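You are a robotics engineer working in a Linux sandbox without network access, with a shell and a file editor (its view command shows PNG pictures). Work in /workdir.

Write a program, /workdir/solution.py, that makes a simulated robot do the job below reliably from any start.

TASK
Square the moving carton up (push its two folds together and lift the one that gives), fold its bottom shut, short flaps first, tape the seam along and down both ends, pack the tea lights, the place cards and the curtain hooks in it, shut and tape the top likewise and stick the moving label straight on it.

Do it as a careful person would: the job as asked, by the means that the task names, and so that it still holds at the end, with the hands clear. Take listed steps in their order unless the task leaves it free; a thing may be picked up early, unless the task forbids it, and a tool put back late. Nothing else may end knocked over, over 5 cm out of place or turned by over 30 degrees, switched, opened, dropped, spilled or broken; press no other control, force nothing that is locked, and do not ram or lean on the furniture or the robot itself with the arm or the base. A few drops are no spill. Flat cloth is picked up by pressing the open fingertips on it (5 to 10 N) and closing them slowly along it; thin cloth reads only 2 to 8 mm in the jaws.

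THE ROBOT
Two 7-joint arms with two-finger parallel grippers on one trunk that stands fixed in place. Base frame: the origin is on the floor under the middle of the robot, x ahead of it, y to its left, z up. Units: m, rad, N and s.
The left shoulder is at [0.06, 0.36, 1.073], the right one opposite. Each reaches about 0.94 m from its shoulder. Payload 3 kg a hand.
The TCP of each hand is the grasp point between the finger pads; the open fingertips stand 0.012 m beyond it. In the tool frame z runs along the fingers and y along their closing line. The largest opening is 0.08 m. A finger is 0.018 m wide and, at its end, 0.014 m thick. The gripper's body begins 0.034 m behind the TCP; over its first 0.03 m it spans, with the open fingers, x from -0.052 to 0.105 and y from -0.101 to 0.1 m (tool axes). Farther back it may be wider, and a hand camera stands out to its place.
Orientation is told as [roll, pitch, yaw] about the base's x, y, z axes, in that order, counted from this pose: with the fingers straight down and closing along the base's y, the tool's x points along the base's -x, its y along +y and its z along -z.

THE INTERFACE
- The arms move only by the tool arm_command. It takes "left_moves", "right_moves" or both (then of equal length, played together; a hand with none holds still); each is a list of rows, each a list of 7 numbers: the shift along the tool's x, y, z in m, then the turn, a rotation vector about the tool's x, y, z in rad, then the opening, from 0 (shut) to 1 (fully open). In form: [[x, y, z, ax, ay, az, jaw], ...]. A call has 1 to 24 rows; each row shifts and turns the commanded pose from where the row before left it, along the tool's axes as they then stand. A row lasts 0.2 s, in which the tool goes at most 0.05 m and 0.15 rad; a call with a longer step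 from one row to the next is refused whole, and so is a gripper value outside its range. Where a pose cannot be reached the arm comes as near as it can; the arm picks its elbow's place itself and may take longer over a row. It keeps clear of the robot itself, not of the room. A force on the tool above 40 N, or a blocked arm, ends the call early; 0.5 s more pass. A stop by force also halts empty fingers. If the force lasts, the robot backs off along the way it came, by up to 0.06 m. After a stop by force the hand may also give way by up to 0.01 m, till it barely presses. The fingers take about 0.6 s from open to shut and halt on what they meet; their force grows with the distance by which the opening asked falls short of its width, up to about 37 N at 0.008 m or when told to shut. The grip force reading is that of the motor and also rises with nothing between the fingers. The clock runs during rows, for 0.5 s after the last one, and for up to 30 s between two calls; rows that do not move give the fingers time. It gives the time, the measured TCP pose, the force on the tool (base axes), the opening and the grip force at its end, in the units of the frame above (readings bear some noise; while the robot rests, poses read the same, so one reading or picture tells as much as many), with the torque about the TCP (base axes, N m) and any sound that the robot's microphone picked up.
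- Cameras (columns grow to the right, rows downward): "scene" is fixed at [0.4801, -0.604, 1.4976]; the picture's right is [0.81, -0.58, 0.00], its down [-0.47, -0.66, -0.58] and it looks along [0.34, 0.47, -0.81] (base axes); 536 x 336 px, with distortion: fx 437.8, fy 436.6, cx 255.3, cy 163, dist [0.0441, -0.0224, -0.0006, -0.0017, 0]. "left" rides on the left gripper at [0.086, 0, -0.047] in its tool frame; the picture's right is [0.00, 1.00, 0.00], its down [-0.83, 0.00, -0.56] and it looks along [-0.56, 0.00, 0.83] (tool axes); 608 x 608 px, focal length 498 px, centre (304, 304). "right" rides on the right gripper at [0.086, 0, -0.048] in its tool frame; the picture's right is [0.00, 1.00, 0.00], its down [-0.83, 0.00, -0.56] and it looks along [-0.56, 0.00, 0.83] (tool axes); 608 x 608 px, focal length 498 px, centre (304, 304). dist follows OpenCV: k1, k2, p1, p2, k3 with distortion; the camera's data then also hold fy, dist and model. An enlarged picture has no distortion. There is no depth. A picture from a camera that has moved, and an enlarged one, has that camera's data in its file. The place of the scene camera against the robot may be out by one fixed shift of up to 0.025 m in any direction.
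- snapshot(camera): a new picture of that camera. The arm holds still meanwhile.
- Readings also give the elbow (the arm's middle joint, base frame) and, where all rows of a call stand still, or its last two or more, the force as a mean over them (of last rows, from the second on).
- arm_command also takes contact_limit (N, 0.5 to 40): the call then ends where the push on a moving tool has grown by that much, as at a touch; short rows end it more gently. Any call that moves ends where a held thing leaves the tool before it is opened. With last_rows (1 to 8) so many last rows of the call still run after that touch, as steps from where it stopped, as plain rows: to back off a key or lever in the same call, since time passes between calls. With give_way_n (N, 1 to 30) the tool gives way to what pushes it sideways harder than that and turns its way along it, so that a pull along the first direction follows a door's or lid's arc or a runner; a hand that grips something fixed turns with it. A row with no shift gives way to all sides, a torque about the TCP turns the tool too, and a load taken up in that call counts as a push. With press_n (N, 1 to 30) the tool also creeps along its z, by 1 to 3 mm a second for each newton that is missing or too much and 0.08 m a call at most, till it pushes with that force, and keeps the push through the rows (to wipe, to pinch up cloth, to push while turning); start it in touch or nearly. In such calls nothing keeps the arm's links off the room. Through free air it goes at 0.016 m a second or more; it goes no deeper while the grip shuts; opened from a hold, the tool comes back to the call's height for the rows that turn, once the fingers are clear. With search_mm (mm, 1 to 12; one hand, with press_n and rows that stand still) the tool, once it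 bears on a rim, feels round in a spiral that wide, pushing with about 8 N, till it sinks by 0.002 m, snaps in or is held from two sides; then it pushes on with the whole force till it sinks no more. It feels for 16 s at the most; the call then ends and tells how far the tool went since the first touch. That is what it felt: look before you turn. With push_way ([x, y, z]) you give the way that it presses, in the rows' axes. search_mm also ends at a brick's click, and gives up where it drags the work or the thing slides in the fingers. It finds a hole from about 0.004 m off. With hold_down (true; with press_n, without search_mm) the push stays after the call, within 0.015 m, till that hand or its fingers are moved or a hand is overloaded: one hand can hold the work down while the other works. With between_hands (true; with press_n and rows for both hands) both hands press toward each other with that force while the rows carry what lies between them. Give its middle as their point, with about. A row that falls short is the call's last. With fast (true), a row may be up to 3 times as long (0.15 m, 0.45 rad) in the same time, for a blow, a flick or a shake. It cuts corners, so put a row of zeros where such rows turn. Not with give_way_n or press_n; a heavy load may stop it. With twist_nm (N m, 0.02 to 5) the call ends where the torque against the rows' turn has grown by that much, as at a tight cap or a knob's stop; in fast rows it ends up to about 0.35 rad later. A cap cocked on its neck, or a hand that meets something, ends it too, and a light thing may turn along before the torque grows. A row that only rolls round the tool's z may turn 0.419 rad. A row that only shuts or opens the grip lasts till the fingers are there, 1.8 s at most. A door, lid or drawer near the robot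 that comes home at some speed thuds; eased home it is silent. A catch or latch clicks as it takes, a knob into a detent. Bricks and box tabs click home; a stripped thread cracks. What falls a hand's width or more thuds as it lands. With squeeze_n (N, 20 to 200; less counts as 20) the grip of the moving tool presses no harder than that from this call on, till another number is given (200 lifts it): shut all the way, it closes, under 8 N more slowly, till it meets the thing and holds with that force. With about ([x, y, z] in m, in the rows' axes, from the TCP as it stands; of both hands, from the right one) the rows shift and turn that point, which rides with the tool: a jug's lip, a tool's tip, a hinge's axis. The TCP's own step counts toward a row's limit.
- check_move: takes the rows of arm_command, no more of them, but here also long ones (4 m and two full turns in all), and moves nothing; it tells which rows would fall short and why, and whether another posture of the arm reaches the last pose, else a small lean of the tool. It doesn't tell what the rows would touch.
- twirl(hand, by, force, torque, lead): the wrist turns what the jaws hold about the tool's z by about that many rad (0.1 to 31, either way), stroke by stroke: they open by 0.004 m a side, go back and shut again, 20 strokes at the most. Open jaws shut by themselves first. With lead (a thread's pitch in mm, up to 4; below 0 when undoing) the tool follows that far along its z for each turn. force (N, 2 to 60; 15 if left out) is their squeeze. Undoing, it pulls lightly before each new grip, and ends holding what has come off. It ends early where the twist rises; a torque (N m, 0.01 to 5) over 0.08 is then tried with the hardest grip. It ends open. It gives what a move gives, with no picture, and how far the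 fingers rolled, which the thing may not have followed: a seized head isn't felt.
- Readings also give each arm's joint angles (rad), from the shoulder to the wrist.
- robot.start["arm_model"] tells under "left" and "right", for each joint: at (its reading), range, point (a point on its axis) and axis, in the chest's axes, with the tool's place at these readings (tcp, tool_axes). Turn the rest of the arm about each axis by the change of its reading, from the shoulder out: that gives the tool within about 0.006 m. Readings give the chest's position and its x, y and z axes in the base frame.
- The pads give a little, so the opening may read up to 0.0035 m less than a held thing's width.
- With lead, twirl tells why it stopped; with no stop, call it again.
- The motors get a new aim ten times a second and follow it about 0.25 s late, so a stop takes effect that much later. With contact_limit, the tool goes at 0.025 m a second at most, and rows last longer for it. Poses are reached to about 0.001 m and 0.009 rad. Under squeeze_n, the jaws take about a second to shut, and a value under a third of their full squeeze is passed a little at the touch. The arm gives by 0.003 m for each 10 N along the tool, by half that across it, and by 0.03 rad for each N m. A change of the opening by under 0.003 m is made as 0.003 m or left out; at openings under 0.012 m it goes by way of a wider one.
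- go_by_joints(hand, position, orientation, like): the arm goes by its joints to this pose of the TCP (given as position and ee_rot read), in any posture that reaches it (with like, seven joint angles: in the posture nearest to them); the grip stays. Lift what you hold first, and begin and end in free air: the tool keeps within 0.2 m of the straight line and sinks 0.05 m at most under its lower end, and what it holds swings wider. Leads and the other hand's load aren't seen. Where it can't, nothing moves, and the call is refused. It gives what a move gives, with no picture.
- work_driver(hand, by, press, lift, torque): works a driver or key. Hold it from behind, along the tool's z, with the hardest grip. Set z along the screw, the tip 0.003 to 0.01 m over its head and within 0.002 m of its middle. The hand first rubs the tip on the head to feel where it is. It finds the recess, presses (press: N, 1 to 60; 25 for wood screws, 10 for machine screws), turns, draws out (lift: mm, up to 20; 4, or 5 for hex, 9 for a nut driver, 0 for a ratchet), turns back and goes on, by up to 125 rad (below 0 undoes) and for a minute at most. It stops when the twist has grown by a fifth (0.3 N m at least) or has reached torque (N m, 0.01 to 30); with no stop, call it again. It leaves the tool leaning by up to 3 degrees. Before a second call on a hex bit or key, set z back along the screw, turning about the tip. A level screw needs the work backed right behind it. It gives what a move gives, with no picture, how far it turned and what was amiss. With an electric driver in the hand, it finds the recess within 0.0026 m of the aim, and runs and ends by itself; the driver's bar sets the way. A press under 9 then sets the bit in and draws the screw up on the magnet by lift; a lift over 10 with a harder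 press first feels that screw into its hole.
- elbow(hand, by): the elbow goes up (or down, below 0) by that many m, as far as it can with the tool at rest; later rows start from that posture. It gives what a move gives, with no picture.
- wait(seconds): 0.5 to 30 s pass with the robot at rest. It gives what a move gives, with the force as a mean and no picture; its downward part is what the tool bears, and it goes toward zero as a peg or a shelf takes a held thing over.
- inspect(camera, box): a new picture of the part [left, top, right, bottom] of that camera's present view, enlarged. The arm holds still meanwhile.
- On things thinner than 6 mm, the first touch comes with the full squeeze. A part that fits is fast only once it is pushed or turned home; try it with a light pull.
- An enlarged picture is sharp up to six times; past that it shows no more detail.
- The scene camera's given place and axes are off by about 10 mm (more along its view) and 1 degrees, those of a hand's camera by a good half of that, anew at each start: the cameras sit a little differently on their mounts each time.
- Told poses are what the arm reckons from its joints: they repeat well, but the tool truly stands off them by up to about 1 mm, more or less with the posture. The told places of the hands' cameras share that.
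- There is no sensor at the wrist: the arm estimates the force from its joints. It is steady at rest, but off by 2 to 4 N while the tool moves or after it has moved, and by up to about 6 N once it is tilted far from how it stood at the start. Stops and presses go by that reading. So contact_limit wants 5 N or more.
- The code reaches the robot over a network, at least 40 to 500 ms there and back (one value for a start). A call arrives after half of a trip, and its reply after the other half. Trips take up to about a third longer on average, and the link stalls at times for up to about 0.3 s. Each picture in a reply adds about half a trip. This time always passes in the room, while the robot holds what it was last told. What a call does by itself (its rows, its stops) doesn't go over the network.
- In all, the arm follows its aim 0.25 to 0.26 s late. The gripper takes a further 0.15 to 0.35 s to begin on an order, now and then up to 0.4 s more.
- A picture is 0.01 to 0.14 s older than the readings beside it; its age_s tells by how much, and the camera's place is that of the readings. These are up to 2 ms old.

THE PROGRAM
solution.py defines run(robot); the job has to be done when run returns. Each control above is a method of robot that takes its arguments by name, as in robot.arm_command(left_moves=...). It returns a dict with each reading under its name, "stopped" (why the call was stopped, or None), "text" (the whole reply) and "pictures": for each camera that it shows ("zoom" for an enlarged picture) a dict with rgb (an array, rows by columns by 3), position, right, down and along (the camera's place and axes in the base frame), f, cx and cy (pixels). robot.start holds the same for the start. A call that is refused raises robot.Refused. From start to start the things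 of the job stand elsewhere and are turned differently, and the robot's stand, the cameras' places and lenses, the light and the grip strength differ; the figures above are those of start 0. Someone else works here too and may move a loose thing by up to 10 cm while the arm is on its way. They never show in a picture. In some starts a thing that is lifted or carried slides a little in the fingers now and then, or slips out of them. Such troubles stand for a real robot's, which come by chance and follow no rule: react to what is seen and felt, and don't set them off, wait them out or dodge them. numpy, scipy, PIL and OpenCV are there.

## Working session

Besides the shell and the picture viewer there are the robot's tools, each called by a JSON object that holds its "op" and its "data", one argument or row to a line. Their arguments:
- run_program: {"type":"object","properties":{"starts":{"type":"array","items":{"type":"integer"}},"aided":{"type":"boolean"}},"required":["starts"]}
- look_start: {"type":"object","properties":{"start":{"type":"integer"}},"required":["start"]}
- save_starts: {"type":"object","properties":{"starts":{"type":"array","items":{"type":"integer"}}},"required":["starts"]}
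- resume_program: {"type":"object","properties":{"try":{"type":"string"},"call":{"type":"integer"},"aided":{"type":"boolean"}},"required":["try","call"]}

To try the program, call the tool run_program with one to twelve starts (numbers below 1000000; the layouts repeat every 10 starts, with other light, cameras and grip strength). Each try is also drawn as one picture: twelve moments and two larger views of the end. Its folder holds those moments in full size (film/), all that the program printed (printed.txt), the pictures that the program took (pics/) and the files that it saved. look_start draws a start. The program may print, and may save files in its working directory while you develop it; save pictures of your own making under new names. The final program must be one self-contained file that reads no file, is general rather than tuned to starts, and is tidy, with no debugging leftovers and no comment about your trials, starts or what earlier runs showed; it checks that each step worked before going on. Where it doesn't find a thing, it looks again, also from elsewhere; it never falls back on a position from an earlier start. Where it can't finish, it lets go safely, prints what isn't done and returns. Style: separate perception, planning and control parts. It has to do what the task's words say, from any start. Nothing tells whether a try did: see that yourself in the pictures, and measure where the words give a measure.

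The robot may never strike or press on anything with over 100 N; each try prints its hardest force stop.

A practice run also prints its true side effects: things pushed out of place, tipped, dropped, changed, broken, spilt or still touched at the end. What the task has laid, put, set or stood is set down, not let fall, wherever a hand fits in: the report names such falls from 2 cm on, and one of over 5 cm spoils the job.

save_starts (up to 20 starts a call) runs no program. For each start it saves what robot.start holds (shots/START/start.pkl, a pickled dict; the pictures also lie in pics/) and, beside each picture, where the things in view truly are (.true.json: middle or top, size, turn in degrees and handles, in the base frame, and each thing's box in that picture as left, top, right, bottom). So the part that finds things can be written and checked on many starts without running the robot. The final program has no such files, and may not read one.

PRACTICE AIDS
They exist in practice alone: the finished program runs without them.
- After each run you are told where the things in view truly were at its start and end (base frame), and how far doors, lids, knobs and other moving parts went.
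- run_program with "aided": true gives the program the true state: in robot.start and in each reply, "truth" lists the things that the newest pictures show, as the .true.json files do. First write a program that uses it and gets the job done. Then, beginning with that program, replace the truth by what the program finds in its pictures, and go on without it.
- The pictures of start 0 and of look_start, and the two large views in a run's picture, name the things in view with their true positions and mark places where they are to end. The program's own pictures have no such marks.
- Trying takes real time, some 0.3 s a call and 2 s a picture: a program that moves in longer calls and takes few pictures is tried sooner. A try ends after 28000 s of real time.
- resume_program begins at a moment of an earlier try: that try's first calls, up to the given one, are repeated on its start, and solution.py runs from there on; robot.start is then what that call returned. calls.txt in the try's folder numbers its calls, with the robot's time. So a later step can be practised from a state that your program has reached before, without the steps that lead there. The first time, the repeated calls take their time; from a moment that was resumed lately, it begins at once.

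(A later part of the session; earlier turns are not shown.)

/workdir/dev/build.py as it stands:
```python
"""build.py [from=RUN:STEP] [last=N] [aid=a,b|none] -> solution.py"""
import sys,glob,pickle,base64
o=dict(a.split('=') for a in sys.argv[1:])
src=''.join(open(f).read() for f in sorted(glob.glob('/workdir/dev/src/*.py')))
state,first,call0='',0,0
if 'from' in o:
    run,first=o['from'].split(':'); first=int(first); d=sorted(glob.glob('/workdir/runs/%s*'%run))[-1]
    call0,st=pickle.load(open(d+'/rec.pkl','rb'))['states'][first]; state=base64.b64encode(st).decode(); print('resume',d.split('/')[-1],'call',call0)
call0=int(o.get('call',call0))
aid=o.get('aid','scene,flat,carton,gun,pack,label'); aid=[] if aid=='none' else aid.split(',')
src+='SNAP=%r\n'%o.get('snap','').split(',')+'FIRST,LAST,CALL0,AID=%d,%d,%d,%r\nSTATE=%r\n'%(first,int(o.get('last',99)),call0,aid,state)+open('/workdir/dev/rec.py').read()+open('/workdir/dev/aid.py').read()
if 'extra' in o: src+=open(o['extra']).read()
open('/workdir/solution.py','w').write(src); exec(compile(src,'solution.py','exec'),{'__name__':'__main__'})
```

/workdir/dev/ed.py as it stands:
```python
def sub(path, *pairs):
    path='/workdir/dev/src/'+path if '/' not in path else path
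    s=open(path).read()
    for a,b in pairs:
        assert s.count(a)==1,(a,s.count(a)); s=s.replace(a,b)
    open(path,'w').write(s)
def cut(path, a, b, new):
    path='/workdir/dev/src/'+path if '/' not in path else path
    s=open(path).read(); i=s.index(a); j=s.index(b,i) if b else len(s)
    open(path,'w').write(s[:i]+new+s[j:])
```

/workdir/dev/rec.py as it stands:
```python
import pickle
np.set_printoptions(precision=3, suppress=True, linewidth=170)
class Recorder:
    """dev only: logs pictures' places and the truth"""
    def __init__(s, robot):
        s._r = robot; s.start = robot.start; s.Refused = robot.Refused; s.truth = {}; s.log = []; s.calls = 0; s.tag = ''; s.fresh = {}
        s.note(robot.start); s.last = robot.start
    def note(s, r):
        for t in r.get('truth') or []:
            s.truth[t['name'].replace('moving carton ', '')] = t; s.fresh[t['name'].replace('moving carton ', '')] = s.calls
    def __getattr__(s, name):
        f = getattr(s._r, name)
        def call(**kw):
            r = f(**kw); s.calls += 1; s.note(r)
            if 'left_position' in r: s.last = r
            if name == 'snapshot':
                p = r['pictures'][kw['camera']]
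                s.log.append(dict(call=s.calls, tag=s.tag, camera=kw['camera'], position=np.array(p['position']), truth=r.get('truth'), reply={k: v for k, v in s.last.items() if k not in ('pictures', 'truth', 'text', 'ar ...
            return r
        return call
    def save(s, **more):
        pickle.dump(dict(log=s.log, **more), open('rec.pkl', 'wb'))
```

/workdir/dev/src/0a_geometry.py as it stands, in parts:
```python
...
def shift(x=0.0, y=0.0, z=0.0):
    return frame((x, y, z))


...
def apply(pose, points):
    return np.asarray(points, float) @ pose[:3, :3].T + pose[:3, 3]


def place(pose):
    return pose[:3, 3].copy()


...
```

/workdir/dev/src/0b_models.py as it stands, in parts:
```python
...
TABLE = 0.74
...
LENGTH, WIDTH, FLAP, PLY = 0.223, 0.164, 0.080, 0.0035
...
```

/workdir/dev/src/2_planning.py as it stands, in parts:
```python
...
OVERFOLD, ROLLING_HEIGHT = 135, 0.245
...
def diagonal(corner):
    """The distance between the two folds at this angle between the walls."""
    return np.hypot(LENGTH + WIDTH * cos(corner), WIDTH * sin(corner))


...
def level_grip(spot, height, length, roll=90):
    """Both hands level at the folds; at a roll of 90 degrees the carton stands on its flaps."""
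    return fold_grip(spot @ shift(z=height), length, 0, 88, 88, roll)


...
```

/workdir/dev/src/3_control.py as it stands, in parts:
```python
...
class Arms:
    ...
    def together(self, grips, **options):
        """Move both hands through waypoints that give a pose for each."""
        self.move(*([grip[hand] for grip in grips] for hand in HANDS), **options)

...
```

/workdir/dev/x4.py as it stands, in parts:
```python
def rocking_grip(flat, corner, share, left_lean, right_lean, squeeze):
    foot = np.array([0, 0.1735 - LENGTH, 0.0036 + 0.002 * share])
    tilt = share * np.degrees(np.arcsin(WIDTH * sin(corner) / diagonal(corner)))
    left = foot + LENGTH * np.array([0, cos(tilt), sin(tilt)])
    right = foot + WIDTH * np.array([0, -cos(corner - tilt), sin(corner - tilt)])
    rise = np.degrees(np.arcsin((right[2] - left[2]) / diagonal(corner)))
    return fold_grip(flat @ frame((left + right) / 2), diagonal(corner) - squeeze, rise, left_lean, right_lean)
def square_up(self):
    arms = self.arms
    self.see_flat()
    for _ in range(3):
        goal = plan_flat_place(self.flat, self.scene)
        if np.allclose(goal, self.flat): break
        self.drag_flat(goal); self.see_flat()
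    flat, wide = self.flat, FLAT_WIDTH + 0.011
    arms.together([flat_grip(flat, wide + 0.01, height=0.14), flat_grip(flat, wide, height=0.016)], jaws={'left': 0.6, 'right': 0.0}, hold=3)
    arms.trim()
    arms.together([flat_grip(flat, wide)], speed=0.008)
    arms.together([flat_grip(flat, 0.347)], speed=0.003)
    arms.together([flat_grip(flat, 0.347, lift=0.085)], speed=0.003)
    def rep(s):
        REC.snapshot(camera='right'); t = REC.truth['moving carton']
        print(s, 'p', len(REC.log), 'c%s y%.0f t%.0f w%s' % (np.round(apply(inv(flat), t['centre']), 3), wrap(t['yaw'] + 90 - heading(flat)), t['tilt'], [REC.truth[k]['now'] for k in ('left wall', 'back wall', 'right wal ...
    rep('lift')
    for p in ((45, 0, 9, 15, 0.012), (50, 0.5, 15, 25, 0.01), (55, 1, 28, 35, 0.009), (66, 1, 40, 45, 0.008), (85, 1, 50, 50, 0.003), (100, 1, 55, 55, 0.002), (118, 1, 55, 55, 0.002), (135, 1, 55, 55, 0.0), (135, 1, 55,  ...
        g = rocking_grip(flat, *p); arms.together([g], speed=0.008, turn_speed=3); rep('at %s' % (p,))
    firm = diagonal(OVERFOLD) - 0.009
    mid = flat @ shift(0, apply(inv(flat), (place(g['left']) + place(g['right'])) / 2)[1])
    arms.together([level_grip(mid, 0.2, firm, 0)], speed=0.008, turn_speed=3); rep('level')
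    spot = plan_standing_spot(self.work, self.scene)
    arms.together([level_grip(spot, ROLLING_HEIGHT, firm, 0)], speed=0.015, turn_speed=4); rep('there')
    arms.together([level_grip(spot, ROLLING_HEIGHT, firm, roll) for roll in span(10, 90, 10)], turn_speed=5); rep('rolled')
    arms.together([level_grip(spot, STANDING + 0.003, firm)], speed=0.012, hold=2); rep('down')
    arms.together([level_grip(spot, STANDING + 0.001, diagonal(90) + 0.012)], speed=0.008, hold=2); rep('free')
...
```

{"op": "run_program", "data": {
  "starts": [30,31,38],
  "aided": true
}}

```text
start 30: the program ran to its end; ended at 109 s after 69 calls; force stops 0; side effects: none; picture: runs/076_start30/film.png
truly, at the start (base frame, m): moving carton middle [0.738, -0.127, 0.742], turned -94.0 degrees; tea lights middle [0.657, 0.07, 0.77], turned -7.0 degrees; moving carton inside top [0.693, -0.124, 0.823], turned -94.0 degrees; place cards middle [0.636, 0.19, 0.764], turned -93.0 degrees; curtain hooks middle [0.721, 0.186, 0.766], turned -84.0 degrees; moving label middle [0.851, 0.138, 0.824], turned -89.0 degrees; moving carton back bottom flap middle [0.637, -0.281, 0.751], turned to 0.0 degrees (shut 90.0, open 0.0); moving carton back wall middle [0.728, -0.286, 0.751], turned to 178.0 degrees (shut 90.0, open 0.0); moving carton front bottom flap middle [0.647, -0.121, 0.742], turned to 0.0 degrees (shut 90.0, open 0.0); moving carton left bottom flap middle [0.652, -0.091, 0.748], turned to 0.0 degrees (shut 90.0, open 0.0); moving carton left wall middle [0.74, -0.097, 0.748], turned to 2.0 degrees (shut 90.0, open 0.0); moving carton back top flap middle [0.819, -0.292, 0.751], turned to 0.0 degrees (shut 90.0, open 0.0); black felt board middle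 [0.771, 0.147, 0.744], turned -89.0 degrees; moving carton front top flap middle [0.829, -0.132, 0.742], turned to 0.0 degrees (shut 90.0, open 0.0); moving carton left top flap middle [0.827, -0.102, 0.748], turned to 0.0 degrees (shut 90.0, open 0.0); red tape gun middle [0.749, -0.506, 0.769], turned -11.0 degrees
truly, at the end (base frame, m): moving carton middle [0.56, -0.151, 0.871], turned -114.0 degrees; tea lights middle [0.657, 0.07, 0.77], turned -7.0 degrees; moving carton inside top [0.635, -0.184, 0.916], turned -114.0 degrees; curtain hooks middle [0.721, 0.186, 0.766], turned -84.0 degrees; moving label middle [0.851, 0.138, 0.824], turned -89.0 degrees; moving carton right wall middle [0.595, -0.272, 0.871], turned to 100.8 degrees (shut 90.0, open 0.0); moving carton left wall middle [0.684, -0.067, 0.871], turned to 100.8 degrees (shut 90.0, open 0.0); moving carton right top flap middle [0.595, -0.272, 0.784], turned to -0.0 degrees (shut 90.0, open 0.0); moving carton right bottom flap middle [0.595, -0.272, 0.959], turned to -0.0 degrees (shut 90.0, open 0.0); moving carton left top flap middle [0.684, -0.067, 0.784], turned to 0.0 degrees (shut 90.0, open 0.0); moving carton left bottom flap middle [0.684, -0.067, 0.959], turned to 0.0 degrees (shut 90.0, open 0.0); moving carton back wall middle [0.719, -0.188, 0.871], turned to 79.2 degrees (shut 90.0, open 0.0); moving carton front top flap middle [0.56, -0.151, 0.78], turned to 0.1 degrees (shut 90.0, open 0.0); moving carton front bottom flap middle [0.56, -0.151, 0.963], turned to 0.1 degrees (shut 90.0, open 0.0); moving carton back top flap middle [0.719, -0.188, 0.78], turned to 0.0 degrees (shut 90.0, open 0.0); moving carton back bottom flap middle [0.719, -0.188, 0.963], turned to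 0.0 degrees (shut 90.0, open 0.0)
truly, parts that move: moving carton back bottom flap turns from 90 (shut) to 0 (open) degrees: 0 at the start, 0 to 0 on the way, 0 at the end; moving carton back wall turns from 90 (shut) to 0 (open) degrees: 178 at the start, 45 to 178 on the way, 79.2 at the end; moving carton front bottom flap turns from 90 (shut) to 0 (open) degrees: 0 at the start, 0 to 0.1 on the way, 0.1 at the end; moving carton left bottom flap turns from 90 (shut) to 0 (open) degrees: 0 at the start, 0 to 0 on the way, 0 at the end; moving carton left wall turns from 90 (shut) to 0 (open) degrees: 2 at the start, 2 to 135 on the way, 100.8 at the end; moving carton back top flap turns from 90 (shut) to 0 (open) degrees: 0 at the start, 0 to 0 on the way, 0 at the end; moving carton front top flap turns from 90 (shut) to 0 (open) degrees: 0 at the start, 0 to 0.1 on the way, 0.1 at the end; moving carton left top flap turns from 90 (shut) to 0 (open) degrees: 0 at the start, 0 to 0 on the way, 0 at the end
free p 31 c[-0.139  0.034  0.131] y-11 t90 w[100.8] [ 0. -2. -0.] [ 2.  1. -1.]

start 31: the program ran to its end; ended at 82 s after 59 calls; force stops 1, the hardest at 61 N; side effects: moving carton is still touched; moving carton back is still touched; picture: runs/076_start31/film.png
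truly, at the start (base frame, m): moving carton middle [0.736, -0.14, 0.742], turned -93.0 degrees; tea lights middle [0.671, 0.053, 0.77], turned -6.0 degrees; moving carton inside top [0.691, -0.138, 0.823], turned -93.0 degrees; place cards middle [0.647, 0.172, 0.764], turned -92.0 degrees; curtain hooks middle [0.732, 0.171, 0.766], turned -83.0 degrees; moving label middle [0.864, 0.126, 0.824], turned -88.0 degrees; moving carton back bottom flap middle [0.636, -0.295, 0.751], turned to 0.0 degrees (shut 90.0, open 0.0); moving carton front bottom flap middle [0.645, -0.135, 0.742], turned to 0.0 degrees (shut 90.0, open 0.0); moving carton left bottom flap middle [0.65, -0.105, 0.748], turned to 0.0 degrees (shut 90.0, open 0.0); moving carton back wall middle [0.727, -0.3, 0.751], turned to 178.0 degrees (shut 90.0, open 0.0); moving carton left wall middle [0.738, -0.11, 0.748], turned to 2.0 degrees (shut 90.0, open 0.0); moving carton back top flap middle [0.819, -0.305, 0.751], turned to 0.0 degrees (shut 90.0, open 0.0); moving carton front top flap middle [0.827, -0.145, 0.742], turned to 0.0 degrees (shut 90.0, open 0.0); moving carton left top flap middle [0.825, -0.115, 0.748], turned to 0.0 degrees (shut 90.0, open 0.0); black felt board middle [0.783, 0.133, 0.744], turned -88.0 degrees
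truly, at the end (base frame, m): moving carton middle [0.648, -0.186, 0.85], turned -87.0 degrees; tea lights middle [0.671, 0.053, 0.77], turned -6.0 degrees; moving carton inside top [0.608, -0.268, 0.868], turned -87.0 degrees; place cards middle [0.647, 0.172, 0.764], turned -92.0 degrees; curtain hooks middle [0.732, 0.171, 0.766], turned -83.0 degrees; moving label middle [0.864, 0.126, 0.824], turned -88.0 degrees; moving carton back wall middle [0.657, -0.349, 0.851], turned to 102.6 degrees (shut 90.0, open 0.0); moving carton left wall middle [0.651, -0.243, 0.96], turned to 77.4 degrees (shut 90.0, open 0.0); moving carton back top flap middle [0.748, -0.344, 0.851], turned to -0.0 degrees (shut 90.0, open 0.0); moving carton left top flap middle [0.739, -0.239, 0.96], turned to 0.0 degrees (shut 90.0, open 0.0); moving carton front top flap middle [0.739, -0.181, 0.85], turned to 0.0 degrees (shut 90.0, open 0.0); moving carton back bottom flap middle [0.566, -0.354, 0.851], turned to -0.0 degrees (shut 90.0, open 0.0); moving carton left bottom flap middle [0.564, -0.248, 0.96], turned to 0.0 degrees (shut 90.0, open 0.0); moving carton front bottom flap middle [0.557, -0.19, 0.85], turned to 0.0 degrees (shut 90.0, open 0.0); red tape gun middle [0.76, -0.551, 0.769], turned -28.0 degrees; black felt board middle [0.783, 0.133, 0.744], turned -88.0 degrees
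truly, parts that move: moving carton back bottom flap turns from 90 (shut) to 0 (open) degrees: 0 at the start, 0 to 0 on the way, -0 at the end; moving carton front bottom flap turns from 90 (shut) to 0 (open) degrees: 0 at the start, 0 to 0 on the way, 0 at the end; moving carton left bottom flap turns from 90 (shut) to 0 (open) degrees: 0 at the start, 0 to 0 on the way, 0 at the end; moving carton back wall turns from 90 (shut) to 0 (open) degrees: 178 at the start, 45 to 178 on the way, 102.6 at the end; moving carton left wall turns from 90 (shut) to 0 (open) degrees: 2 at the start, 2 to 135 on the way, 77.4 at the end; moving carton back top flap turns from 90 (shut) to 0 (open) degrees: 0 at the start, 0 to 0 on the way, -0 at the end; moving carton front top flap turns from 90 (shut) to 0 (open) degrees: 0 at the start, 0 to 0.1 on the way, 0 at the end; moving carton left top flap turns from 90 (shut) to 0 (open) degrees: 0 at the start, 0 to 0 on the way, 0 at the end
FAILED Trouble('the arm stopped: stopped in row 8 (left hand): the force on the tool passed its limit at 61 N (the readings are from after the stop); the commanded pose is now the measured one') [('sq

start 38: the program ran to its end; ended at 106 s after 69 calls; force stops 0; side effects: none; picture: runs/076_start38/film.png
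truly, at the start (base frame, m): moving carton middle [0.71, -0.219, 0.742], turned -95.0 degrees; tea lights middle [0.635, 0.021, 0.77], turned -7.0 degrees; moving carton inside top [0.666, -0.215, 0.823], turned -95.0 degrees; place cards middle [0.614, 0.14, 0.764], turned -93.0 degrees; curtain hooks middle [0.699, 0.136, 0.766], turned -84.0 degrees; moving label middle [0.83, 0.088, 0.824], turned -89.0 degrees; moving carton front bottom flap middle [0.619, -0.211, 0.742], turned to 0.0 degrees (shut 90.0, open 0.0); moving carton left bottom flap middle [0.626, -0.181, 0.748], turned to 0.0 degrees (shut 90.0, open 0.0); moving carton back bottom flap middle [0.606, -0.37, 0.751], turned to 0.0 degrees (shut 90.0, open 0.0); black felt board middle [0.749, 0.097, 0.744], turned -89.0 degrees; moving carton right bottom flap middle [0.607, -0.4, 0.745], turned to -0.0 degrees (shut 90.0, open 0.0); moving carton left wall middle [0.713, -0.188, 0.748], turned to 2.0 degrees (shut 90.0, open 0.0); moving carton back wall middle [0.697, -0.378, 0.751], turned to 178.0 degrees (shut 90.0, open 0.0); label feeder middle [0.856, 0.088, 0.786], turned -89.0 degrees; moving carton right wall middle [0.694, -0.408, 0.745], turned to 2.0 degrees (shut 90.0, open 0.0); moving carton left top flap middle [0.8, -0.196, 0.748], turned to 0.0 degrees (shut 90.0, open 0.0)
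truly, at the end (base frame, m): moving carton middle [0.566, -0.243, 0.871], turned -128.0 degrees; tea lights middle [0.636, 0.03, 0.77], turned -4.0 degrees; moving carton inside top [0.631, -0.293, 0.916], turned -128.0 degrees; curtain hooks middle [0.699, 0.136, 0.766], turned -84.0 degrees; moving label middle [0.83, 0.088, 0.824], turned -89.0 degrees; moving carton right wall middle [0.57, -0.37, 0.871], turned to 100.0 degrees (shut 90.0, open 0.0); moving carton left wall middle [0.707, -0.194, 0.871], turned to 100.0 degrees (shut 90.0, open 0.0); moving carton right top flap middle [0.57, -0.37, 0.784], turned to -0.0 degrees (shut 90.0, open 0.0); moving carton right bottom flap middle [0.57, -0.37, 0.959], turned to -0.0 degrees (shut 90.0, open 0.0); moving carton left bottom flap middle [0.707, -0.194, 0.959], turned to 0.0 degrees (shut 90.0, open 0.0); moving carton left top flap middle [0.707, -0.194, 0.784], turned to 0.0 degrees (shut 90.0, open 0.0); moving carton back wall middle [0.711, -0.32, 0.871], turned to 80.0 degrees (shut 90.0, open 0.0); moving carton front bottom flap middle [0.566, -0.243, 0.963], turned to 0.1 degrees (shut 90.0, open 0.0); moving carton front top flap middle [0.566, -0.243, 0.78], turned to 0.0 degrees (shut 90.0, open 0.0); moving carton back top flap middle [0.71, -0.32, 0.78], turned to 0.1 degrees (shut 90.0, open 0.0); moving carton back bottom flap middle [0.711, -0.32, 0.963], turned to 0.0 degrees (shut 90.0, open 0.0)
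truly, parts that move: moving carton front bottom flap turns from 90 (shut) to 0 (open) degrees: 0 at the start, 0 to 0.1 on the way, 0.1 at the end; moving carton left bottom flap turns from 90 (shut) to 0 (open) degrees: 0 at the start, 0 to 0 on the way, 0 at the end; moving carton back bottom flap turns from 90 (shut) to 0 (open) degrees: 0 at the start, 0 to 0 on the way, 0 at the end; moving carton right bottom flap turns from 90 (shut) to 0 (open) degrees: -0 at the start, -0 to -0 on the way, -0 at the end; moving carton left wall turns from 90 (shut) to 0 (open) degrees: 2 at the start, 2 to 135 on the way, 100 at the end; moving carton back wall turns from 90 (shut) to 0 (open) degrees: 178 at the start, 45 to 178 on the way, 80 at the end; moving carton right wall turns from 90 (shut) to 0 (open) degrees: 2 at the start, 2 to 135 on the way, 100 at the end; moving carton left top flap turns from 90 (shut) to 0 (open) degrees: 0 at the start, 0 to 0 on the way, 0 at the end
free p 31 c[-0.125  0.028  0.131] y-33 t90 w[100.0] [-5.  3.  1.] [ 3. -3.  2.]
```

```bash
cd /workdir && cat runs/076_start3?/log.txt | grep -v "^   #\|flat (" | cut -c1-170
```

```text
== 0 look round (call 0, 0 s)
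== 1 square the carton up (call 16, 20 s)
lift p 17 c[0.001 0.066 0.002] y0 t0 w[34.4] [ 2.  5. -0.] [-1. -5.  1.]
at (45, 0, 9, 15, 0.012) p 18 c[0.001 0.059 0.003] y0 t0 w[46.7] [ 1.  3. -2.] [ 0. -4.  0.]
at (50, 0.5, 15, 25, 0.01) p 19 c[0.001 0.058 0.023] y0 t11 w[52.0] [ 0.  1. -2.] [ 0. -3.  1.]
at (55, 1, 28, 35, 0.009) p 20 c[0.001 0.052 0.048] y0 t23 w[55.7] [ 0.  2. -1.] [ 0. -2. -1.]
at (66, 1, 40, 45, 0.008) p 21 c[0.001 0.048 0.056] y0 t27 w[66.1] [ 0.  1. -2.] [-0. -2. -0.]
at (85, 1, 50, 50, 0.003) p 22 c[0.001 0.043 0.07 ] y0 t34 w[83.5] [ 1.  1. -1.] [-1. -2. -2.]
at (100, 1, 55, 55, 0.002) p 23 c[0.001 0.037 0.077] y0 t39 w[99.2] [ 0. -1. -1.] [ 0. -2. -2.]
at (118, 1, 55, 55, 0.002) p 24 c[0.    0.031 0.084] y0 t45 w[118.2] [ 1. -1. -2.] [ 0. -1. -2.]
at (135, 1, 55, 55, 0.0) p 25 c[0.001 0.028 0.088] y0 t47 w[135.0] [ 0.  1. -1.] [-0. -3. -1.]
at (135, 1, 55, 55, 0.009) p 26 c[0.003 0.028 0.088] y0 t48 w[135.0] [ 2.  7. -2.] [-2. -9. -2.]
level p 27 c[0.003 0.028 0.117] y0 t48 w[135.0] [ 1. 10. -0.] [ -3. -10.  -3.]
there p 28 c[-0.057  0.038  0.162] y28 t47 w[135.0] [-3. 11. -2.] [  4. -14.  -1.]
rolled p 29 c[-0.131 -0.001  0.242] y-20 t90 w[135.0] [-3.  9. -2.] [  4. -12.  -0.]
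down p 30 c[-0.131 -0.001  0.132] y-20 t90 w[135.0] [-4. 13. -1.] [  5. -14.  -0.]
free p 31 c[-0.139  0.034  0.131] y-11 t90 w[100.8] [ 0. -2. -0.] [ 2.  1. -1.]
== 0 look round (call 0, 0 s)
== 1 square the carton up (call 16, 19 s)
lift p 15 c[-0.002  0.065  0.003] y0 t0 w[34.0] [ 0.  6. -1.] [ 1. -4. -1.]
at (45, 0, 9, 15, 0.012) p 16 c[-0.003  0.058  0.003] y0 t0 w[46.9] [-1.  3. -2.] [ 0. -2. -1.]
at (50, 0.5, 15, 25, 0.01) p 17 c[-0.004  0.057  0.024] y0 t11 w[51.2] [ 0.  3. -2.] [ 1. -1. -2.]
at (55, 1, 28, 35, 0.009) p 18 c[-0.003  0.051  0.048] y0 t23 w[55.9] [ 0.  1. -3.] [ 1. -1. -3.]
at (66, 1, 40, 45, 0.008) p 19 c[-0.004  0.048  0.056] y0 t27 w[66.2] [ 0.  2. -1.] [-0. -2. -4.]
at (85, 1, 50, 50, 0.003) p 20 c[-0.004  0.042  0.069] y0 t33 w[83.6] [-1.  1. -2.] [ 0. -1. -5.]
at (100, 1, 55, 55, 0.002) p 21 c[-0.004  0.036  0.077] y0 t39 w[99.1] [-2.  0. -1.] [ 2. -2. -4.]
at (118, 1, 55, 55, 0.002) p 22 c[-0.003  0.029  0.084] y0 t44 w[117.9] [-1.  1. -2.] [ 1. -1. -5.]
at (135, 1, 55, 55, 0.0) p 23 c[-0.003  0.027  0.088] y0 t47 w[135.0] [-0.  2. -1.] [ 2. -3. -6.]
at (135, 1, 55, 55, 0.009) p 24 c[-0.001  0.025  0.088] y0 t47 w[135.0] [-1.  7. -1.] [ 1. -9. -5.]
level p 25 c[-0.001  0.045  0.098] y0 t62 w[130.5] [0. 0. 1.] [-2. -3. -4.]
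there p 26 c[-0.084  0.035  0.125] y-47 t86 w[117.5] [-1. -1. -0.] [-0. -1. -6.]
rolled p 27 c[-0.092  0.031  0.112] y20 t84 w[116.7] [-0.  0.  0.] [ 0. -2. -6.]
FAILED Trouble('the arm stopped: stopped in row 8 (left hand): the force on the tool passed its limit at 61 N (the readings are from after the stop); the commanded pose i
== 0 look round (call 0, 0 s)
== 1 square the carton up (call 16, 20 s)
lift p 17 c[-0.003  0.066  0.002] y0 t0 w[33.3] [-2.  6.  0.] [ 0. -6. -0.]
at (45, 0, 9, 15, 0.012) p 18 c[-0.003  0.059  0.002] y0 t0 w[46.4] [-0.  4. -2.] [ 2. -6.  2.]
at (50, 0.5, 15, 25, 0.01) p 19 c[-0.003  0.058  0.023] y0 t11 w[51.2] [-1.  3. -2.] [ 2. -5.  1.]
at (55, 1, 28, 35, 0.009) p 20 c[-0.003  0.051  0.047] y0 t23 w[55.6] [-1.  2. -3.] [ 2. -2.  1.]
at (66, 1, 40, 45, 0.008) p 21 c[-0.003  0.048  0.055] y0 t27 w[65.9] [-1.  2. -1.] [ 1. -3. -2.]
at (85, 1, 50, 50, 0.003) p 22 c[-0.004  0.042  0.068] y0 t34 w[83.6] [-2.  2. -0.] [-0. -5. -0.]
at (100, 1, 55, 55, 0.002) p 23 c[-0.003  0.037  0.076] y0 t39 w[99.0] [-2.  2.  0.] [ 0. -5.  0.]
at (118, 1, 55, 55, 0.002) p 24 c[-0.004  0.03   0.083] y0 t44 w[118.0] [-3.  1. -0.] [ 1. -4. -1.]
at (135, 1, 55, 55, 0.0) p 25 c[-0.003  0.027  0.087] y0 t47 w[135.0] [-3.  3.  1.] [ 2. -6. -1.]
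at (135, 1, 55, 55, 0.009) p 26 c[-0.001  0.026  0.087] y0 t47 w[135.0] [-3. 10.  2.] [  2. -14.  -0.]
level p 27 c[-0.001  0.027  0.116] y0 t47 w[135.0] [-3. 15. -2.] [  2. -14.   1.]
there p 28 c[-0.05   0.001  0.162] y5 t47 w[135.0] [-6. 16. -0.] [  4. -14.   0.]
rolled p 29 c[-0.129 -0.005  0.245] y-43 t90 w[135.0] [-4. 14. -1.] [  2. -14.   0.]
down p 30 c[-0.13  -0.004  0.135] y-43 t90 w[135.0] [-4. 14. -2.] [  2. -16.   3.]
free p 31 c[-0.125  0.028  0.131] y-33 t90 w[100.0] [-5.  3.  1.] [ 3. -3.  2.]
```

```bash
cd /workdir && python3 - <<'EOF'
exec(open('dev/ed.py').read())
f='dev/x4.py'; s=open(f).read()
s=s.replace("def rocking_grip(flat, corner, share, left_lean, right_lean, squeeze):\n    foot = np.array([0, 0.1735 - LENGTH, 0.0036 + 0.002 * share])","def rocking_grip(flat, corner, share, left_lean, right_lean, squeeze, y=0, z=0):\n    foot = np.array([0, 0.1735 - LENGTH + y, 0.0036 + 0.002 * share + z])")
a=s.index("    for p in (("); b=s.index("    spot = plan_standing")
s=s[:a]+'''    P = ((45, 0, 9, 15, 0.012), (50, 0.5, 15, 25, 0.01), (55, 1, 28, 35, 0.009), (66, 1, 40, 45, 0.008, -0.008), (85, 1, 50, 50, 0.003, -0.02), (95, 1, 60, 60, 0.002, -0.02), (105, 1, 88, 88, 0.002, -0.02, 0.004), (105, 1, 88, 88, 0.002, -0.02, 0.009), (105, 1, 88, 88, 0.002, -0.02, 0.009), (120, 1, 88, 88, 0.002, -0.02, 0.009), (135, 1, 88, 88, 0.0, -0.02, 0.009), (135, 1, 88, 88, 0.009, -0.02, 0.009))
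    arms.together([rocking_grip(flat, *p) for p in P[:5]], speed=0.008, turn_speed=3); rep('85')
    for p in P[5:]:
        g = rocking_grip(flat, *p); arms.together([g], speed=0.008, turn_speed=3); rep('at %s z%.3f' % (p, place(g['left'])[2] - TABLE))
    firm = diagonal(OVERFOLD) - 0.009
    mid = flat @ shift(0, apply(inv(flat), (place(g['left']) + place(g['right'])) / 2)[1])
    arms.together([level_grip(mid, 0.2, firm, 0)], speed=0.008, turn_speed=3); rep('level')
'''+s[b:]
open(f,'w').write(s)
EOF
python3 dev/build.py last=2 extra=dev/x4.py
```

```text
(no output)
```

{"op": "run_program", "data": {
  "starts": [30,31,38],
  "aided": true
}}

```text
start 30: the program ran to its end; ended at 110 s after 67 calls; force stops 0; side effects: none; picture: runs/077_start30/film.png
truly, at the start (base frame, m): moving carton middle [0.738, -0.127, 0.742], turned -94.0 degrees; tea lights middle [0.657, 0.07, 0.77], turned -7.0 degrees; moving carton inside top [0.693, -0.124, 0.823], turned -94.0 degrees; place cards middle [0.636, 0.19, 0.764], turned -93.0 degrees; curtain hooks middle [0.721, 0.186, 0.766], turned -84.0 degrees; moving label middle [0.851, 0.138, 0.824], turned -89.0 degrees; moving carton back bottom flap middle [0.637, -0.281, 0.751], turned to 0.0 degrees (shut 90.0, open 0.0); moving carton back wall middle [0.728, -0.286, 0.751], turned to 178.0 degrees (shut 90.0, open 0.0); moving carton front bottom flap middle [0.647, -0.121, 0.742], turned to 0.0 degrees (shut 90.0, open 0.0); moving carton left bottom flap middle [0.652, -0.091, 0.748], turned to 0.0 degrees (shut 90.0, open 0.0); moving carton left wall middle [0.74, -0.097, 0.748], turned to 2.0 degrees (shut 90.0, open 0.0); moving carton back top flap middle [0.819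, -0.292, 0.751], turned to 0.0 degrees (shut 90.0, open 0.0); black felt board middle [0.771, 0.147, 0.744], turned -89.0 degrees; moving carton front top flap middle [0.829, -0.132, 0.742], turned to 0.0 degrees (shut 90.0, open 0.0); moving carton left top flap middle [0.827, -0.102, 0.748], turned to 0.0 degrees (shut 90.0, open 0.0); red tape gun middle [0.749, -0.506, 0.769], turned -11.0 degrees
truly, at the end (base frame, m): moving carton middle [0.559, -0.153, 0.871], turned -114.0 degrees; tea lights middle [0.657, 0.07, 0.77], turned -7.0 degrees; moving carton inside top [0.633, -0.186, 0.916], turned -114.0 degrees; curtain hooks middle [0.721, 0.186, 0.766], turned -84.0 degrees; moving label middle [0.851, 0.138, 0.824], turned -89.0 degrees; moving carton right wall middle [0.593, -0.275, 0.871], turned to 100.3 degrees (shut 90.0, open 0.0); moving carton left wall middle [0.683, -0.07, 0.871], turned to 100.3 degrees (shut 90.0, open 0.0); moving carton right top flap middle [0.593, -0.275, 0.784], turned to -0.0 degrees (shut 90.0, open 0.0); moving carton right bottom flap middle [0.593, -0.275, 0.959], turned to -0.0 degrees (shut 90.0, open 0.0); moving carton left bottom flap middle [0.683, -0.07, 0.959], turned to 0.0 degrees (shut 90.0, open 0.0); moving carton left top flap middle [0.683, -0.07, 0.784], turned to 0.0 degrees (shut 90.0, open 0.0); moving carton back wall middle [0.718, -0.192, 0.871], turned to 79.7 degrees (shut 90.0, open 0.0); moving carton front bottom flap middle [0.559, -0.153, 0.963], turned to 0.1 degrees (shut 90.0, open 0.0); moving carton front top flap middle [0.559, -0.153, 0.78], turned to 0.0 degrees (shut 90.0, open 0.0); moving carton back top flap middle [0.718, -0.192, 0.78], turned to 0.0 degrees (shut 90.0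, open 0.0); moving carton back bottom flap middle [0.718, -0.192, 0.963], turned to 0.0 degrees (shut 90.0, open 0.0)
truly, parts that move: moving carton back bottom flap turns from 90 (shut) to 0 (open) degrees: 0 at the start, 0 to 0 on the way, 0 at the end; moving carton back wall turns from 90 (shut) to 0 (open) degrees: 178 at the start, 45 to 178 on the way, 79.7 at the end; moving carton front bottom flap turns from 90 (shut) to 0 (open) degrees: 0 at the start, 0 to 0.1 on the way, 0.1 at the end; moving carton left bottom flap turns from 90 (shut) to 0 (open) degrees: 0 at the start, 0 to 0 on the way, 0 at the end; moving carton left wall turns from 90 (shut) to 0 (open) degrees: 2 at the start, 2 to 135 on the way, 100.3 at the end; moving carton back top flap turns from 90 (shut) to 0 (open) degrees: 0 at the start, 0 to 0.1 on the way, 0 at the end; moving carton front top flap turns from 90 (shut) to 0 (open) degrees: 0 at the start, 0 to 0 on the way, 0 at the end; moving carton left top flap turns from 90 (shut) to 0 (open) degrees: 0 at the start, 0 to 0 on the way, 0 at the end
free p 30 c[-0.138  0.033  0.131] y-11 t90 w[100.3] [ 0. -2. -1.] [ 1.  2. -1.]

start 31: the program ran to its end; ended at 84 s after 60 calls; force stops 0; side effects: tea lights is still touched; picture: runs/077_start31/film.png
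truly, at the start (base frame, m): moving carton middle [0.736, -0.14, 0.742], turned -93.0 degrees; tea lights middle [0.671, 0.053, 0.77], turned -6.0 degrees; moving carton inside top [0.691, -0.138, 0.823], turned -93.0 degrees; place cards middle [0.647, 0.172, 0.764], turned -92.0 degrees; curtain hooks middle [0.732, 0.171, 0.766], turned -83.0 degrees; moving label middle [0.864, 0.126, 0.824], turned -88.0 degrees; moving carton back bottom flap middle [0.636, -0.295, 0.751], turned to 0.0 degrees (shut 90.0, open 0.0); moving carton front bottom flap middle [0.645, -0.135, 0.742], turned to 0.0 degrees (shut 90.0, open 0.0); moving carton left bottom flap middle [0.65, -0.105, 0.748], turned to 0.0 degrees (shut 90.0, open 0.0); moving carton back wall middle [0.727, -0.3, 0.751], turned to 178.0 degrees (shut 90.0, open 0.0); moving carton left wall middle [0.738, -0.11, 0.748], turned to 2.0 degrees (shut 90.0, open 0.0); moving carton back top flap middle [0.819, -0.305, 0.751], turned to 0.0 degrees (shut 90.0, open 0.0); moving carton front top flap middle [0.827, -0.145, 0.742], turned to 0.0 degrees (shut 90.0, open 0.0); moving carton left top flap middle [0.825, -0.115, 0.748], turned to 0.0 degrees (shut 90.0, open 0.0); black felt board middle [0.783, 0.133, 0.744], turned -88.0 degrees
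truly, at the end (base frame, m): moving carton middle [0.593, -0.218, 0.871], turned -124.0 degrees; tea lights middle [0.671, 0.059, 0.77], turned -6.0 degrees; moving carton inside top [0.661, -0.264, 0.916], turned -124.0 degrees; place cards middle [0.647, 0.172, 0.764], turned -92.0 degrees; curtain hooks middle [0.732, 0.171, 0.766], turned -83.0 degrees; moving label middle [0.864, 0.126, 0.824], turned -88.0 degrees; moving carton right wall middle [0.606, -0.344, 0.871], turned to 100.4 degrees (shut 90.0, open 0.0); moving carton left wall middle [0.731, -0.159, 0.871], turned to 100.4 degrees (shut 90.0, open 0.0); moving carton right top flap middle [0.605, -0.344, 0.784], turned to -0.0 degrees (shut 90.0, open 0.0); moving carton right bottom flap middle [0.605, -0.344, 0.959], turned to -0.0 degrees (shut 90.0, open 0.0); moving carton left bottom flap middle [0.731, -0.159, 0.959], turned to 0.0 degrees (shut 90.0, open 0.0); moving carton left top flap middle [0.731, -0.159, 0.784], turned to 0.0 degrees (shut 90.0, open 0.0); moving carton back wall middle [0.743, -0.285, 0.871], turned to 79.6 degrees (shut 90.0, open 0.0); moving carton front bottom flap middle [0.593, -0.218, 0.963], turned to 0.0 degrees (shut 90.0, open 0.0); moving carton front top flap middle [0.593, -0.218, 0.78], turned to 0.1 degrees (shut 90.0, open 0.0); moving carton back top flap middle [0.743, -0.285, 0.78], turned to 0.1 degrees (shut 90.0, open 0.0)
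truly, parts that move: moving carton back bottom flap turns from 90 (shut) to 0 (open) degrees: 0 at the start, 0 to 0 on the way, 0 at the end; moving carton front bottom flap turns from 90 (shut) to 0 (open) degrees: 0 at the start, 0 to 0 on the way, 0 at the end; moving carton left bottom flap turns from 90 (shut) to 0 (open) degrees: 0 at the start, 0 to 0 on the way, 0 at the end; moving carton back wall turns from 90 (shut) to 0 (open) degrees: 178 at the start, 45 to 178 on the way, 79.6 at the end; moving carton left wall turns from 90 (shut) to 0 (open) degrees: 2 at the start, 2 to 135 on the way, 100.4 at the end; moving carton back top flap turns from 90 (shut) to 0 (open) degrees: 0 at the start, 0 to 0.1 on the way, 0.1 at the end; moving carton front top flap turns from 90 (shut) to 0 (open) degrees: 0 at the start, 0 to 0.1 on the way, 0.1 at the end; moving carton left top flap turns from 90 (shut) to 0 (open) degrees: 0 at the start, 0 to 0 on the way, 0 at the end
free p 28 c[-0.14   0.002  0.131] y-31 t90 w[100.4] [-1. -3.  0.] [ 1. -0. -6.]

start 38: the program ran to its end; ended at 103 s after 67 calls; force stops 0; side effects: none; picture: runs/077_start38/film.png
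truly, at the start (base frame, m): moving carton middle [0.71, -0.219, 0.742], turned -95.0 degrees; tea lights middle [0.635, 0.021, 0.77], turned -7.0 degrees; moving carton inside top [0.666, -0.215, 0.823], turned -95.0 degrees; place cards middle [0.614, 0.14, 0.764], turned -93.0 degrees; curtain hooks middle [0.699, 0.136, 0.766], turned -84.0 degrees; moving label middle [0.83, 0.088, 0.824], turned -89.0 degrees; moving carton front bottom flap middle [0.619, -0.211, 0.742], turned to 0.0 degrees (shut 90.0, open 0.0); moving carton left bottom flap middle [0.626, -0.181, 0.748], turned to 0.0 degrees (shut 90.0, open 0.0); moving carton back bottom flap middle [0.606, -0.37, 0.751], turned to 0.0 degrees (shut 90.0, open 0.0); black felt board middle [0.749, 0.097, 0.744], turned -89.0 degrees; moving carton right bottom flap middle [0.607, -0.4, 0.745], turned to -0.0 degrees (shut 90.0, open 0.0); moving carton left wall middle [0.713, -0.188, 0.748], turned to 2.0 degrees (shut 90.0, open 0.0); moving carton back wall middle [0.697, -0.378, 0.751], turned to 178.0 degrees (shut 90.0, open 0.0); label feeder middle [0.856, 0.088, 0.786], turned -89.0 degrees; moving carton right wall middle [0.694, -0.408, 0.745], turned to 2.0 degrees (shut 90.0, open 0.0); moving carton left top flap middle [0.8, -0.196, 0.748], turned to 0.0 degrees (shut 90.0, open 0.0)
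truly, at the end (base frame, m): moving carton middle [0.565, -0.239, 0.871], turned -130.0 degrees; tea lights middle [0.635, 0.032, 0.77], turned -3.0 degrees; moving carton inside top [0.628, -0.291, 0.916], turned -130.0 degrees; curtain hooks middle [0.699, 0.136, 0.766], turned -84.0 degrees; moving label middle [0.83, 0.088, 0.824], turned -89.0 degrees; moving carton right wall middle [0.566, -0.365, 0.871], turned to 101.0 degrees (shut 90.0, open 0.0); moving carton left wall middle [0.708, -0.192, 0.871], turned to 101.0 degrees (shut 90.0, open 0.0); moving carton right top flap middle [0.566, -0.365, 0.784], turned to -0.0 degrees (shut 90.0, open 0.0); moving carton right bottom flap middle [0.566, -0.365, 0.959], turned to -0.0 degrees (shut 90.0, open 0.0); moving carton left bottom flap middle [0.708, -0.192, 0.959], turned to 0.0 degrees (shut 90.0, open 0.0); moving carton left top flap middle [0.708, -0.192, 0.784], turned to 0.0 degrees (shut 90.0, open 0.0); moving carton back wall middle [0.709, -0.318, 0.871], turned to 79.0 degrees (shut 90.0, open 0.0); moving carton front bottom flap middle [0.565, -0.239, 0.963], turned to 0.0 degrees (shut 90.0, open 0.0); moving carton front top flap middle [0.566, -0.239, 0.78], turned to 0.1 degrees (shut 90.0, open 0.0); moving carton back top flap middle [0.709, -0.318, 0.78], turned to 0.0 degrees (shut 90.0, open 0.0); moving carton back bottom flap middle [0.709, -0.318, 0.963], turned to 0.0 degrees (shut 90.0, open 0.0)
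truly, parts that move: moving carton front bottom flap turns from 90 (shut) to 0 (open) degrees: 0 at the start, 0 to 0.1 on the way, 0 at the end; moving carton left bottom flap turns from 90 (shut) to 0 (open) degrees: 0 at the start, 0 to 0 on the way, 0 at the end; moving carton back bottom flap turns from 90 (shut) to 0 (open) degrees: 0 at the start, 0 to 0 on the way, 0 at the end; moving carton right bottom flap turns from 90 (shut) to 0 (open) degrees: -0 at the start, -0 to -0 on the way, -0 at the end; moving carton left wall turns from 90 (shut) to 0 (open) degrees: 2 at the start, 2 to 135 on the way, 101 at the end; moving carton back wall turns from 90 (shut) to 0 (open) degrees: 178 at the start, 45 to 178 on the way, 79 at the end; moving carton right wall turns from 90 (shut) to 0 (open) degrees: 2 at the start, 2 to 135 on the way, 101 at the end; moving carton left top flap turns from 90 (shut) to 0 (open) degrees: 0 at the start, 0 to 0 on the way, 0 at the end
free p 30 c[-0.126  0.033  0.131] y-35 t90 w[101.0] [-4.  3. -0.] [ 2. -3.  0.]
```

```bash
cd /workdir && cat runs/077_start3?/log.txt | grep -v "^   #\|flat (" | cut -c1-170
```

```text
== 0 look round (call 0, 0 s)
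== 1 square the carton up (call 16, 20 s)
lift p 17 c[0.    0.065 0.002] y0 t0 w[34.4] [ 1.  5. -0.] [-0. -5. -0.]
85 p 18 c[-0.     0.023  0.07 ] y0 t34 w[83.6] [-0.  0. -1.] [ 1. -1. -1.]
at (95, 1, 60, 60, 0.002, -0.02) z0.141 p 19 c[-0.     0.019  0.074] y0 t37 w[94.0] [-0.  0. -1.] [ 0.  0. -1.]
at (105, 1, 88, 88, 0.002, -0.02, 0.004) z0.148 p 20 c[0.    0.012 0.081] y0 t42 w[106.5] [ 1.  1. -1.] [-1. -1. -3.]
at (105, 1, 88, 88, 0.002, -0.02, 0.009) z0.153 p 21 c[0.    0.013 0.086] y0 t41 w[106.4] [-0.  0. -2.] [-1. -0. -2.]
at (105, 1, 88, 88, 0.002, -0.02, 0.009) z0.153 p 22 c[0.    0.013 0.086] y0 t41 w[106.4] [-0. -0. -2.] [-1. -0. -2.]
at (120, 1, 88, 88, 0.002, -0.02, 0.009) z0.164 p 23 c[0.001 0.007 0.092] y-1 t46 w[122.0] [-0. -0. -1.] [-1. -1. -3.]
at (135, 1, 88, 88, 0.0, -0.02, 0.009) z0.170 p 24 c[0.001 0.008 0.095] y0 t48 w[135.0] [ 1.  3. -2.] [-0. -5. -2.]
at (135, 1, 88, 88, 0.009, -0.02, 0.009) z0.170 p 25 c[0.002 0.009 0.095] y0 t48 w[135.0] [ 1. 10. -2.] [ -2. -12.  -3.]
level p 26 c[0.002 0.009 0.117] y0 t48 w[135.0] [ 2. 10. -1.] [ -3. -12.  -3.]
there p 27 c[-0.056  0.038  0.162] y28 t48 w[135.0] [-5. 11. -1.] [  5. -13.  -2.]
rolled p 28 c[-0.13   0.001  0.243] y-21 t90 w[135.0] [-2. 11. -2.] [  5. -13.  -1.]
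down p 29 c[-0.131  0.     0.132] y-21 t90 w[135.0] [-2. 11. -1.] [  5. -12.  -0.]
free p 30 c[-0.138  0.033  0.131] y-11 t90 w[100.3] [ 0. -2. -1.] [ 1.  2. -1.]
== 0 look round (call 0, 0 s)
== 1 square the carton up (call 16, 18 s)
lift p 15 c[-0.003  0.066  0.002] y0 t0 w[34.6] [-1.  6.  1.] [-1. -6. -1.]
85 p 16 c[-0.003  0.023  0.069] y0 t34 w[83.6] [-1.  2. -2.] [ 1. -1. -6.]
at (95, 1, 60, 60, 0.002, -0.02) z0.141 p 17 c[-0.003  0.018  0.074] y0 t37 w[94.1] [-0.  2. -2.] [ 0. -2. -6.]
at (105, 1, 88, 88, 0.002, -0.02, 0.004) z0.148 p 18 c[-0.008  0.012  0.081] y0 t41 w[106.3] [0. 2. 0.] [ 0. -3. -6.]
at (105, 1, 88, 88, 0.002, -0.02, 0.009) z0.153 p 19 c[-0.009  0.013  0.085] y0 t41 w[105.7] [ 0.  1. -0.] [-0. -2. -8.]
at (105, 1, 88, 88, 0.002, -0.02, 0.009) z0.153 p 20 c[-0.009  0.013  0.085] y0 t41 w[105.8] [ 0.  1. -0.] [-0. -2. -8.]
at (120, 1, 88, 88, 0.002, -0.02, 0.009) z0.164 p 21 c[-0.009  0.007  0.092] y0 t45 w[121.7] [-1.  1.  0.] [ 1. -1. -7.]
at (135, 1, 88, 88, 0.0, -0.02, 0.009) z0.170 p 22 c[-0.009  0.008  0.095] y0 t48 w[135.0] [ 0.  4. -0.] [-2. -4. -7.]
at (135, 1, 88, 88, 0.009, -0.02, 0.009) z0.170 p 23 c[-0.008  0.007  0.095] y0 t48 w[135.0] [-1. 10.  0.] [ -0. -11.  -7.]
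level p 24 c[-0.007  0.008  0.116] y0 t48 w[135.0] [-1.  9. -1.] [ -0. -11.  -7.]
there p 25 c[-0.071 -0.024  0.161] y8 t47 w[135.0] [-2. 11.  1.] [  2. -13.  -7.]
rolled p 26 c[-0.143 -0.032  0.252] y-41 t90 w[135.0] [-1. 12. -2.] [  1. -11.  -6.]
down p 27 c[-0.144 -0.031  0.141] y-41 t90 w[135.0] [-2. 10. -1.] [  0. -10.  -5.]
free p 28 c[-0.14   0.002  0.131] y-31 t90 w[100.4] [-1. -3.  0.] [ 1. -0. -6.]
== 0 look round (call 0, 0 s)
== 1 square the carton up (call 16, 19 s)
lift p 17 c[-0.003  0.067  0.002] y0 t0 w[34.3] [-2.  6.  1.] [ 1. -6. -0.]
85 p 18 c[-0.004  0.023  0.069] y0 t33 w[83.4] [-4.  2.  0.] [ 1. -4. -1.]
at (95, 1, 60, 60, 0.002, -0.02) z0.141 p 19 c[-0.004  0.019  0.074] y0 t37 w[94.1] [-3.  3. -1.] [ 2. -3.  0.]
at (105, 1, 88, 88, 0.002, -0.02, 0.004) z0.148 p 20 c[-0.004  0.013  0.081] y1 t41 w[106.1] [-5.  3. -0.] [ 2. -4.  1.]
at (105, 1, 88, 88, 0.002, -0.02, 0.009) z0.153 p 21 c[-0.004  0.014  0.085] y0 t41 w[106.1] [-4.  3. -2.] [ 2. -4. -1.]
at (105, 1, 88, 88, 0.002, -0.02, 0.009) z0.153 p 22 c[-0.004  0.013  0.085] y0 t41 w[106.0] [-4.  3. -2.] [ 2. -4. -1.]
at (120, 1, 88, 88, 0.002, -0.02, 0.009) z0.164 p 23 c[-0.004  0.009  0.092] y0 t46 w[121.4] [-4.  3. -1.] [ 1. -5. -1.]
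at (135, 1, 88, 88, 0.0, -0.02, 0.009) z0.170 p 24 c[-0.004  0.009  0.095] y0 t48 w[135.0] [-5.  6.  0.] [ 3. -8.  0.]
at (135, 1, 88, 88, 0.009, -0.02, 0.009) z0.170 p 25 c[-0.003  0.008  0.095] y0 t48 w[135.0] [-5. 13.  1.] [  2. -14.   0.]
level p 26 c[-0.003  0.008  0.117] y0 t48 w[135.0] [-4. 13. -0.] [  4. -15.   0.]
there p 27 c[-0.052  0.004  0.162] y5 t48 w[135.0] [-6. 15. -1.] [  5. -15.  -0.]
rolled p 28 c[-0.132  0.     0.246] y-45 t90 w[135.0] [-4. 13. -2.] [  3. -15.   2.]
down p 29 c[-0.132  0.     0.136] y-45 t90 w[135.0] [-4. 14. -2.] [  3. -13.   3.]
free p 30 c[-0.126  0.033  0.131] y-35 t90 w[101.0] [-4.  3. -0.] [ 2. -3.  0.]
```

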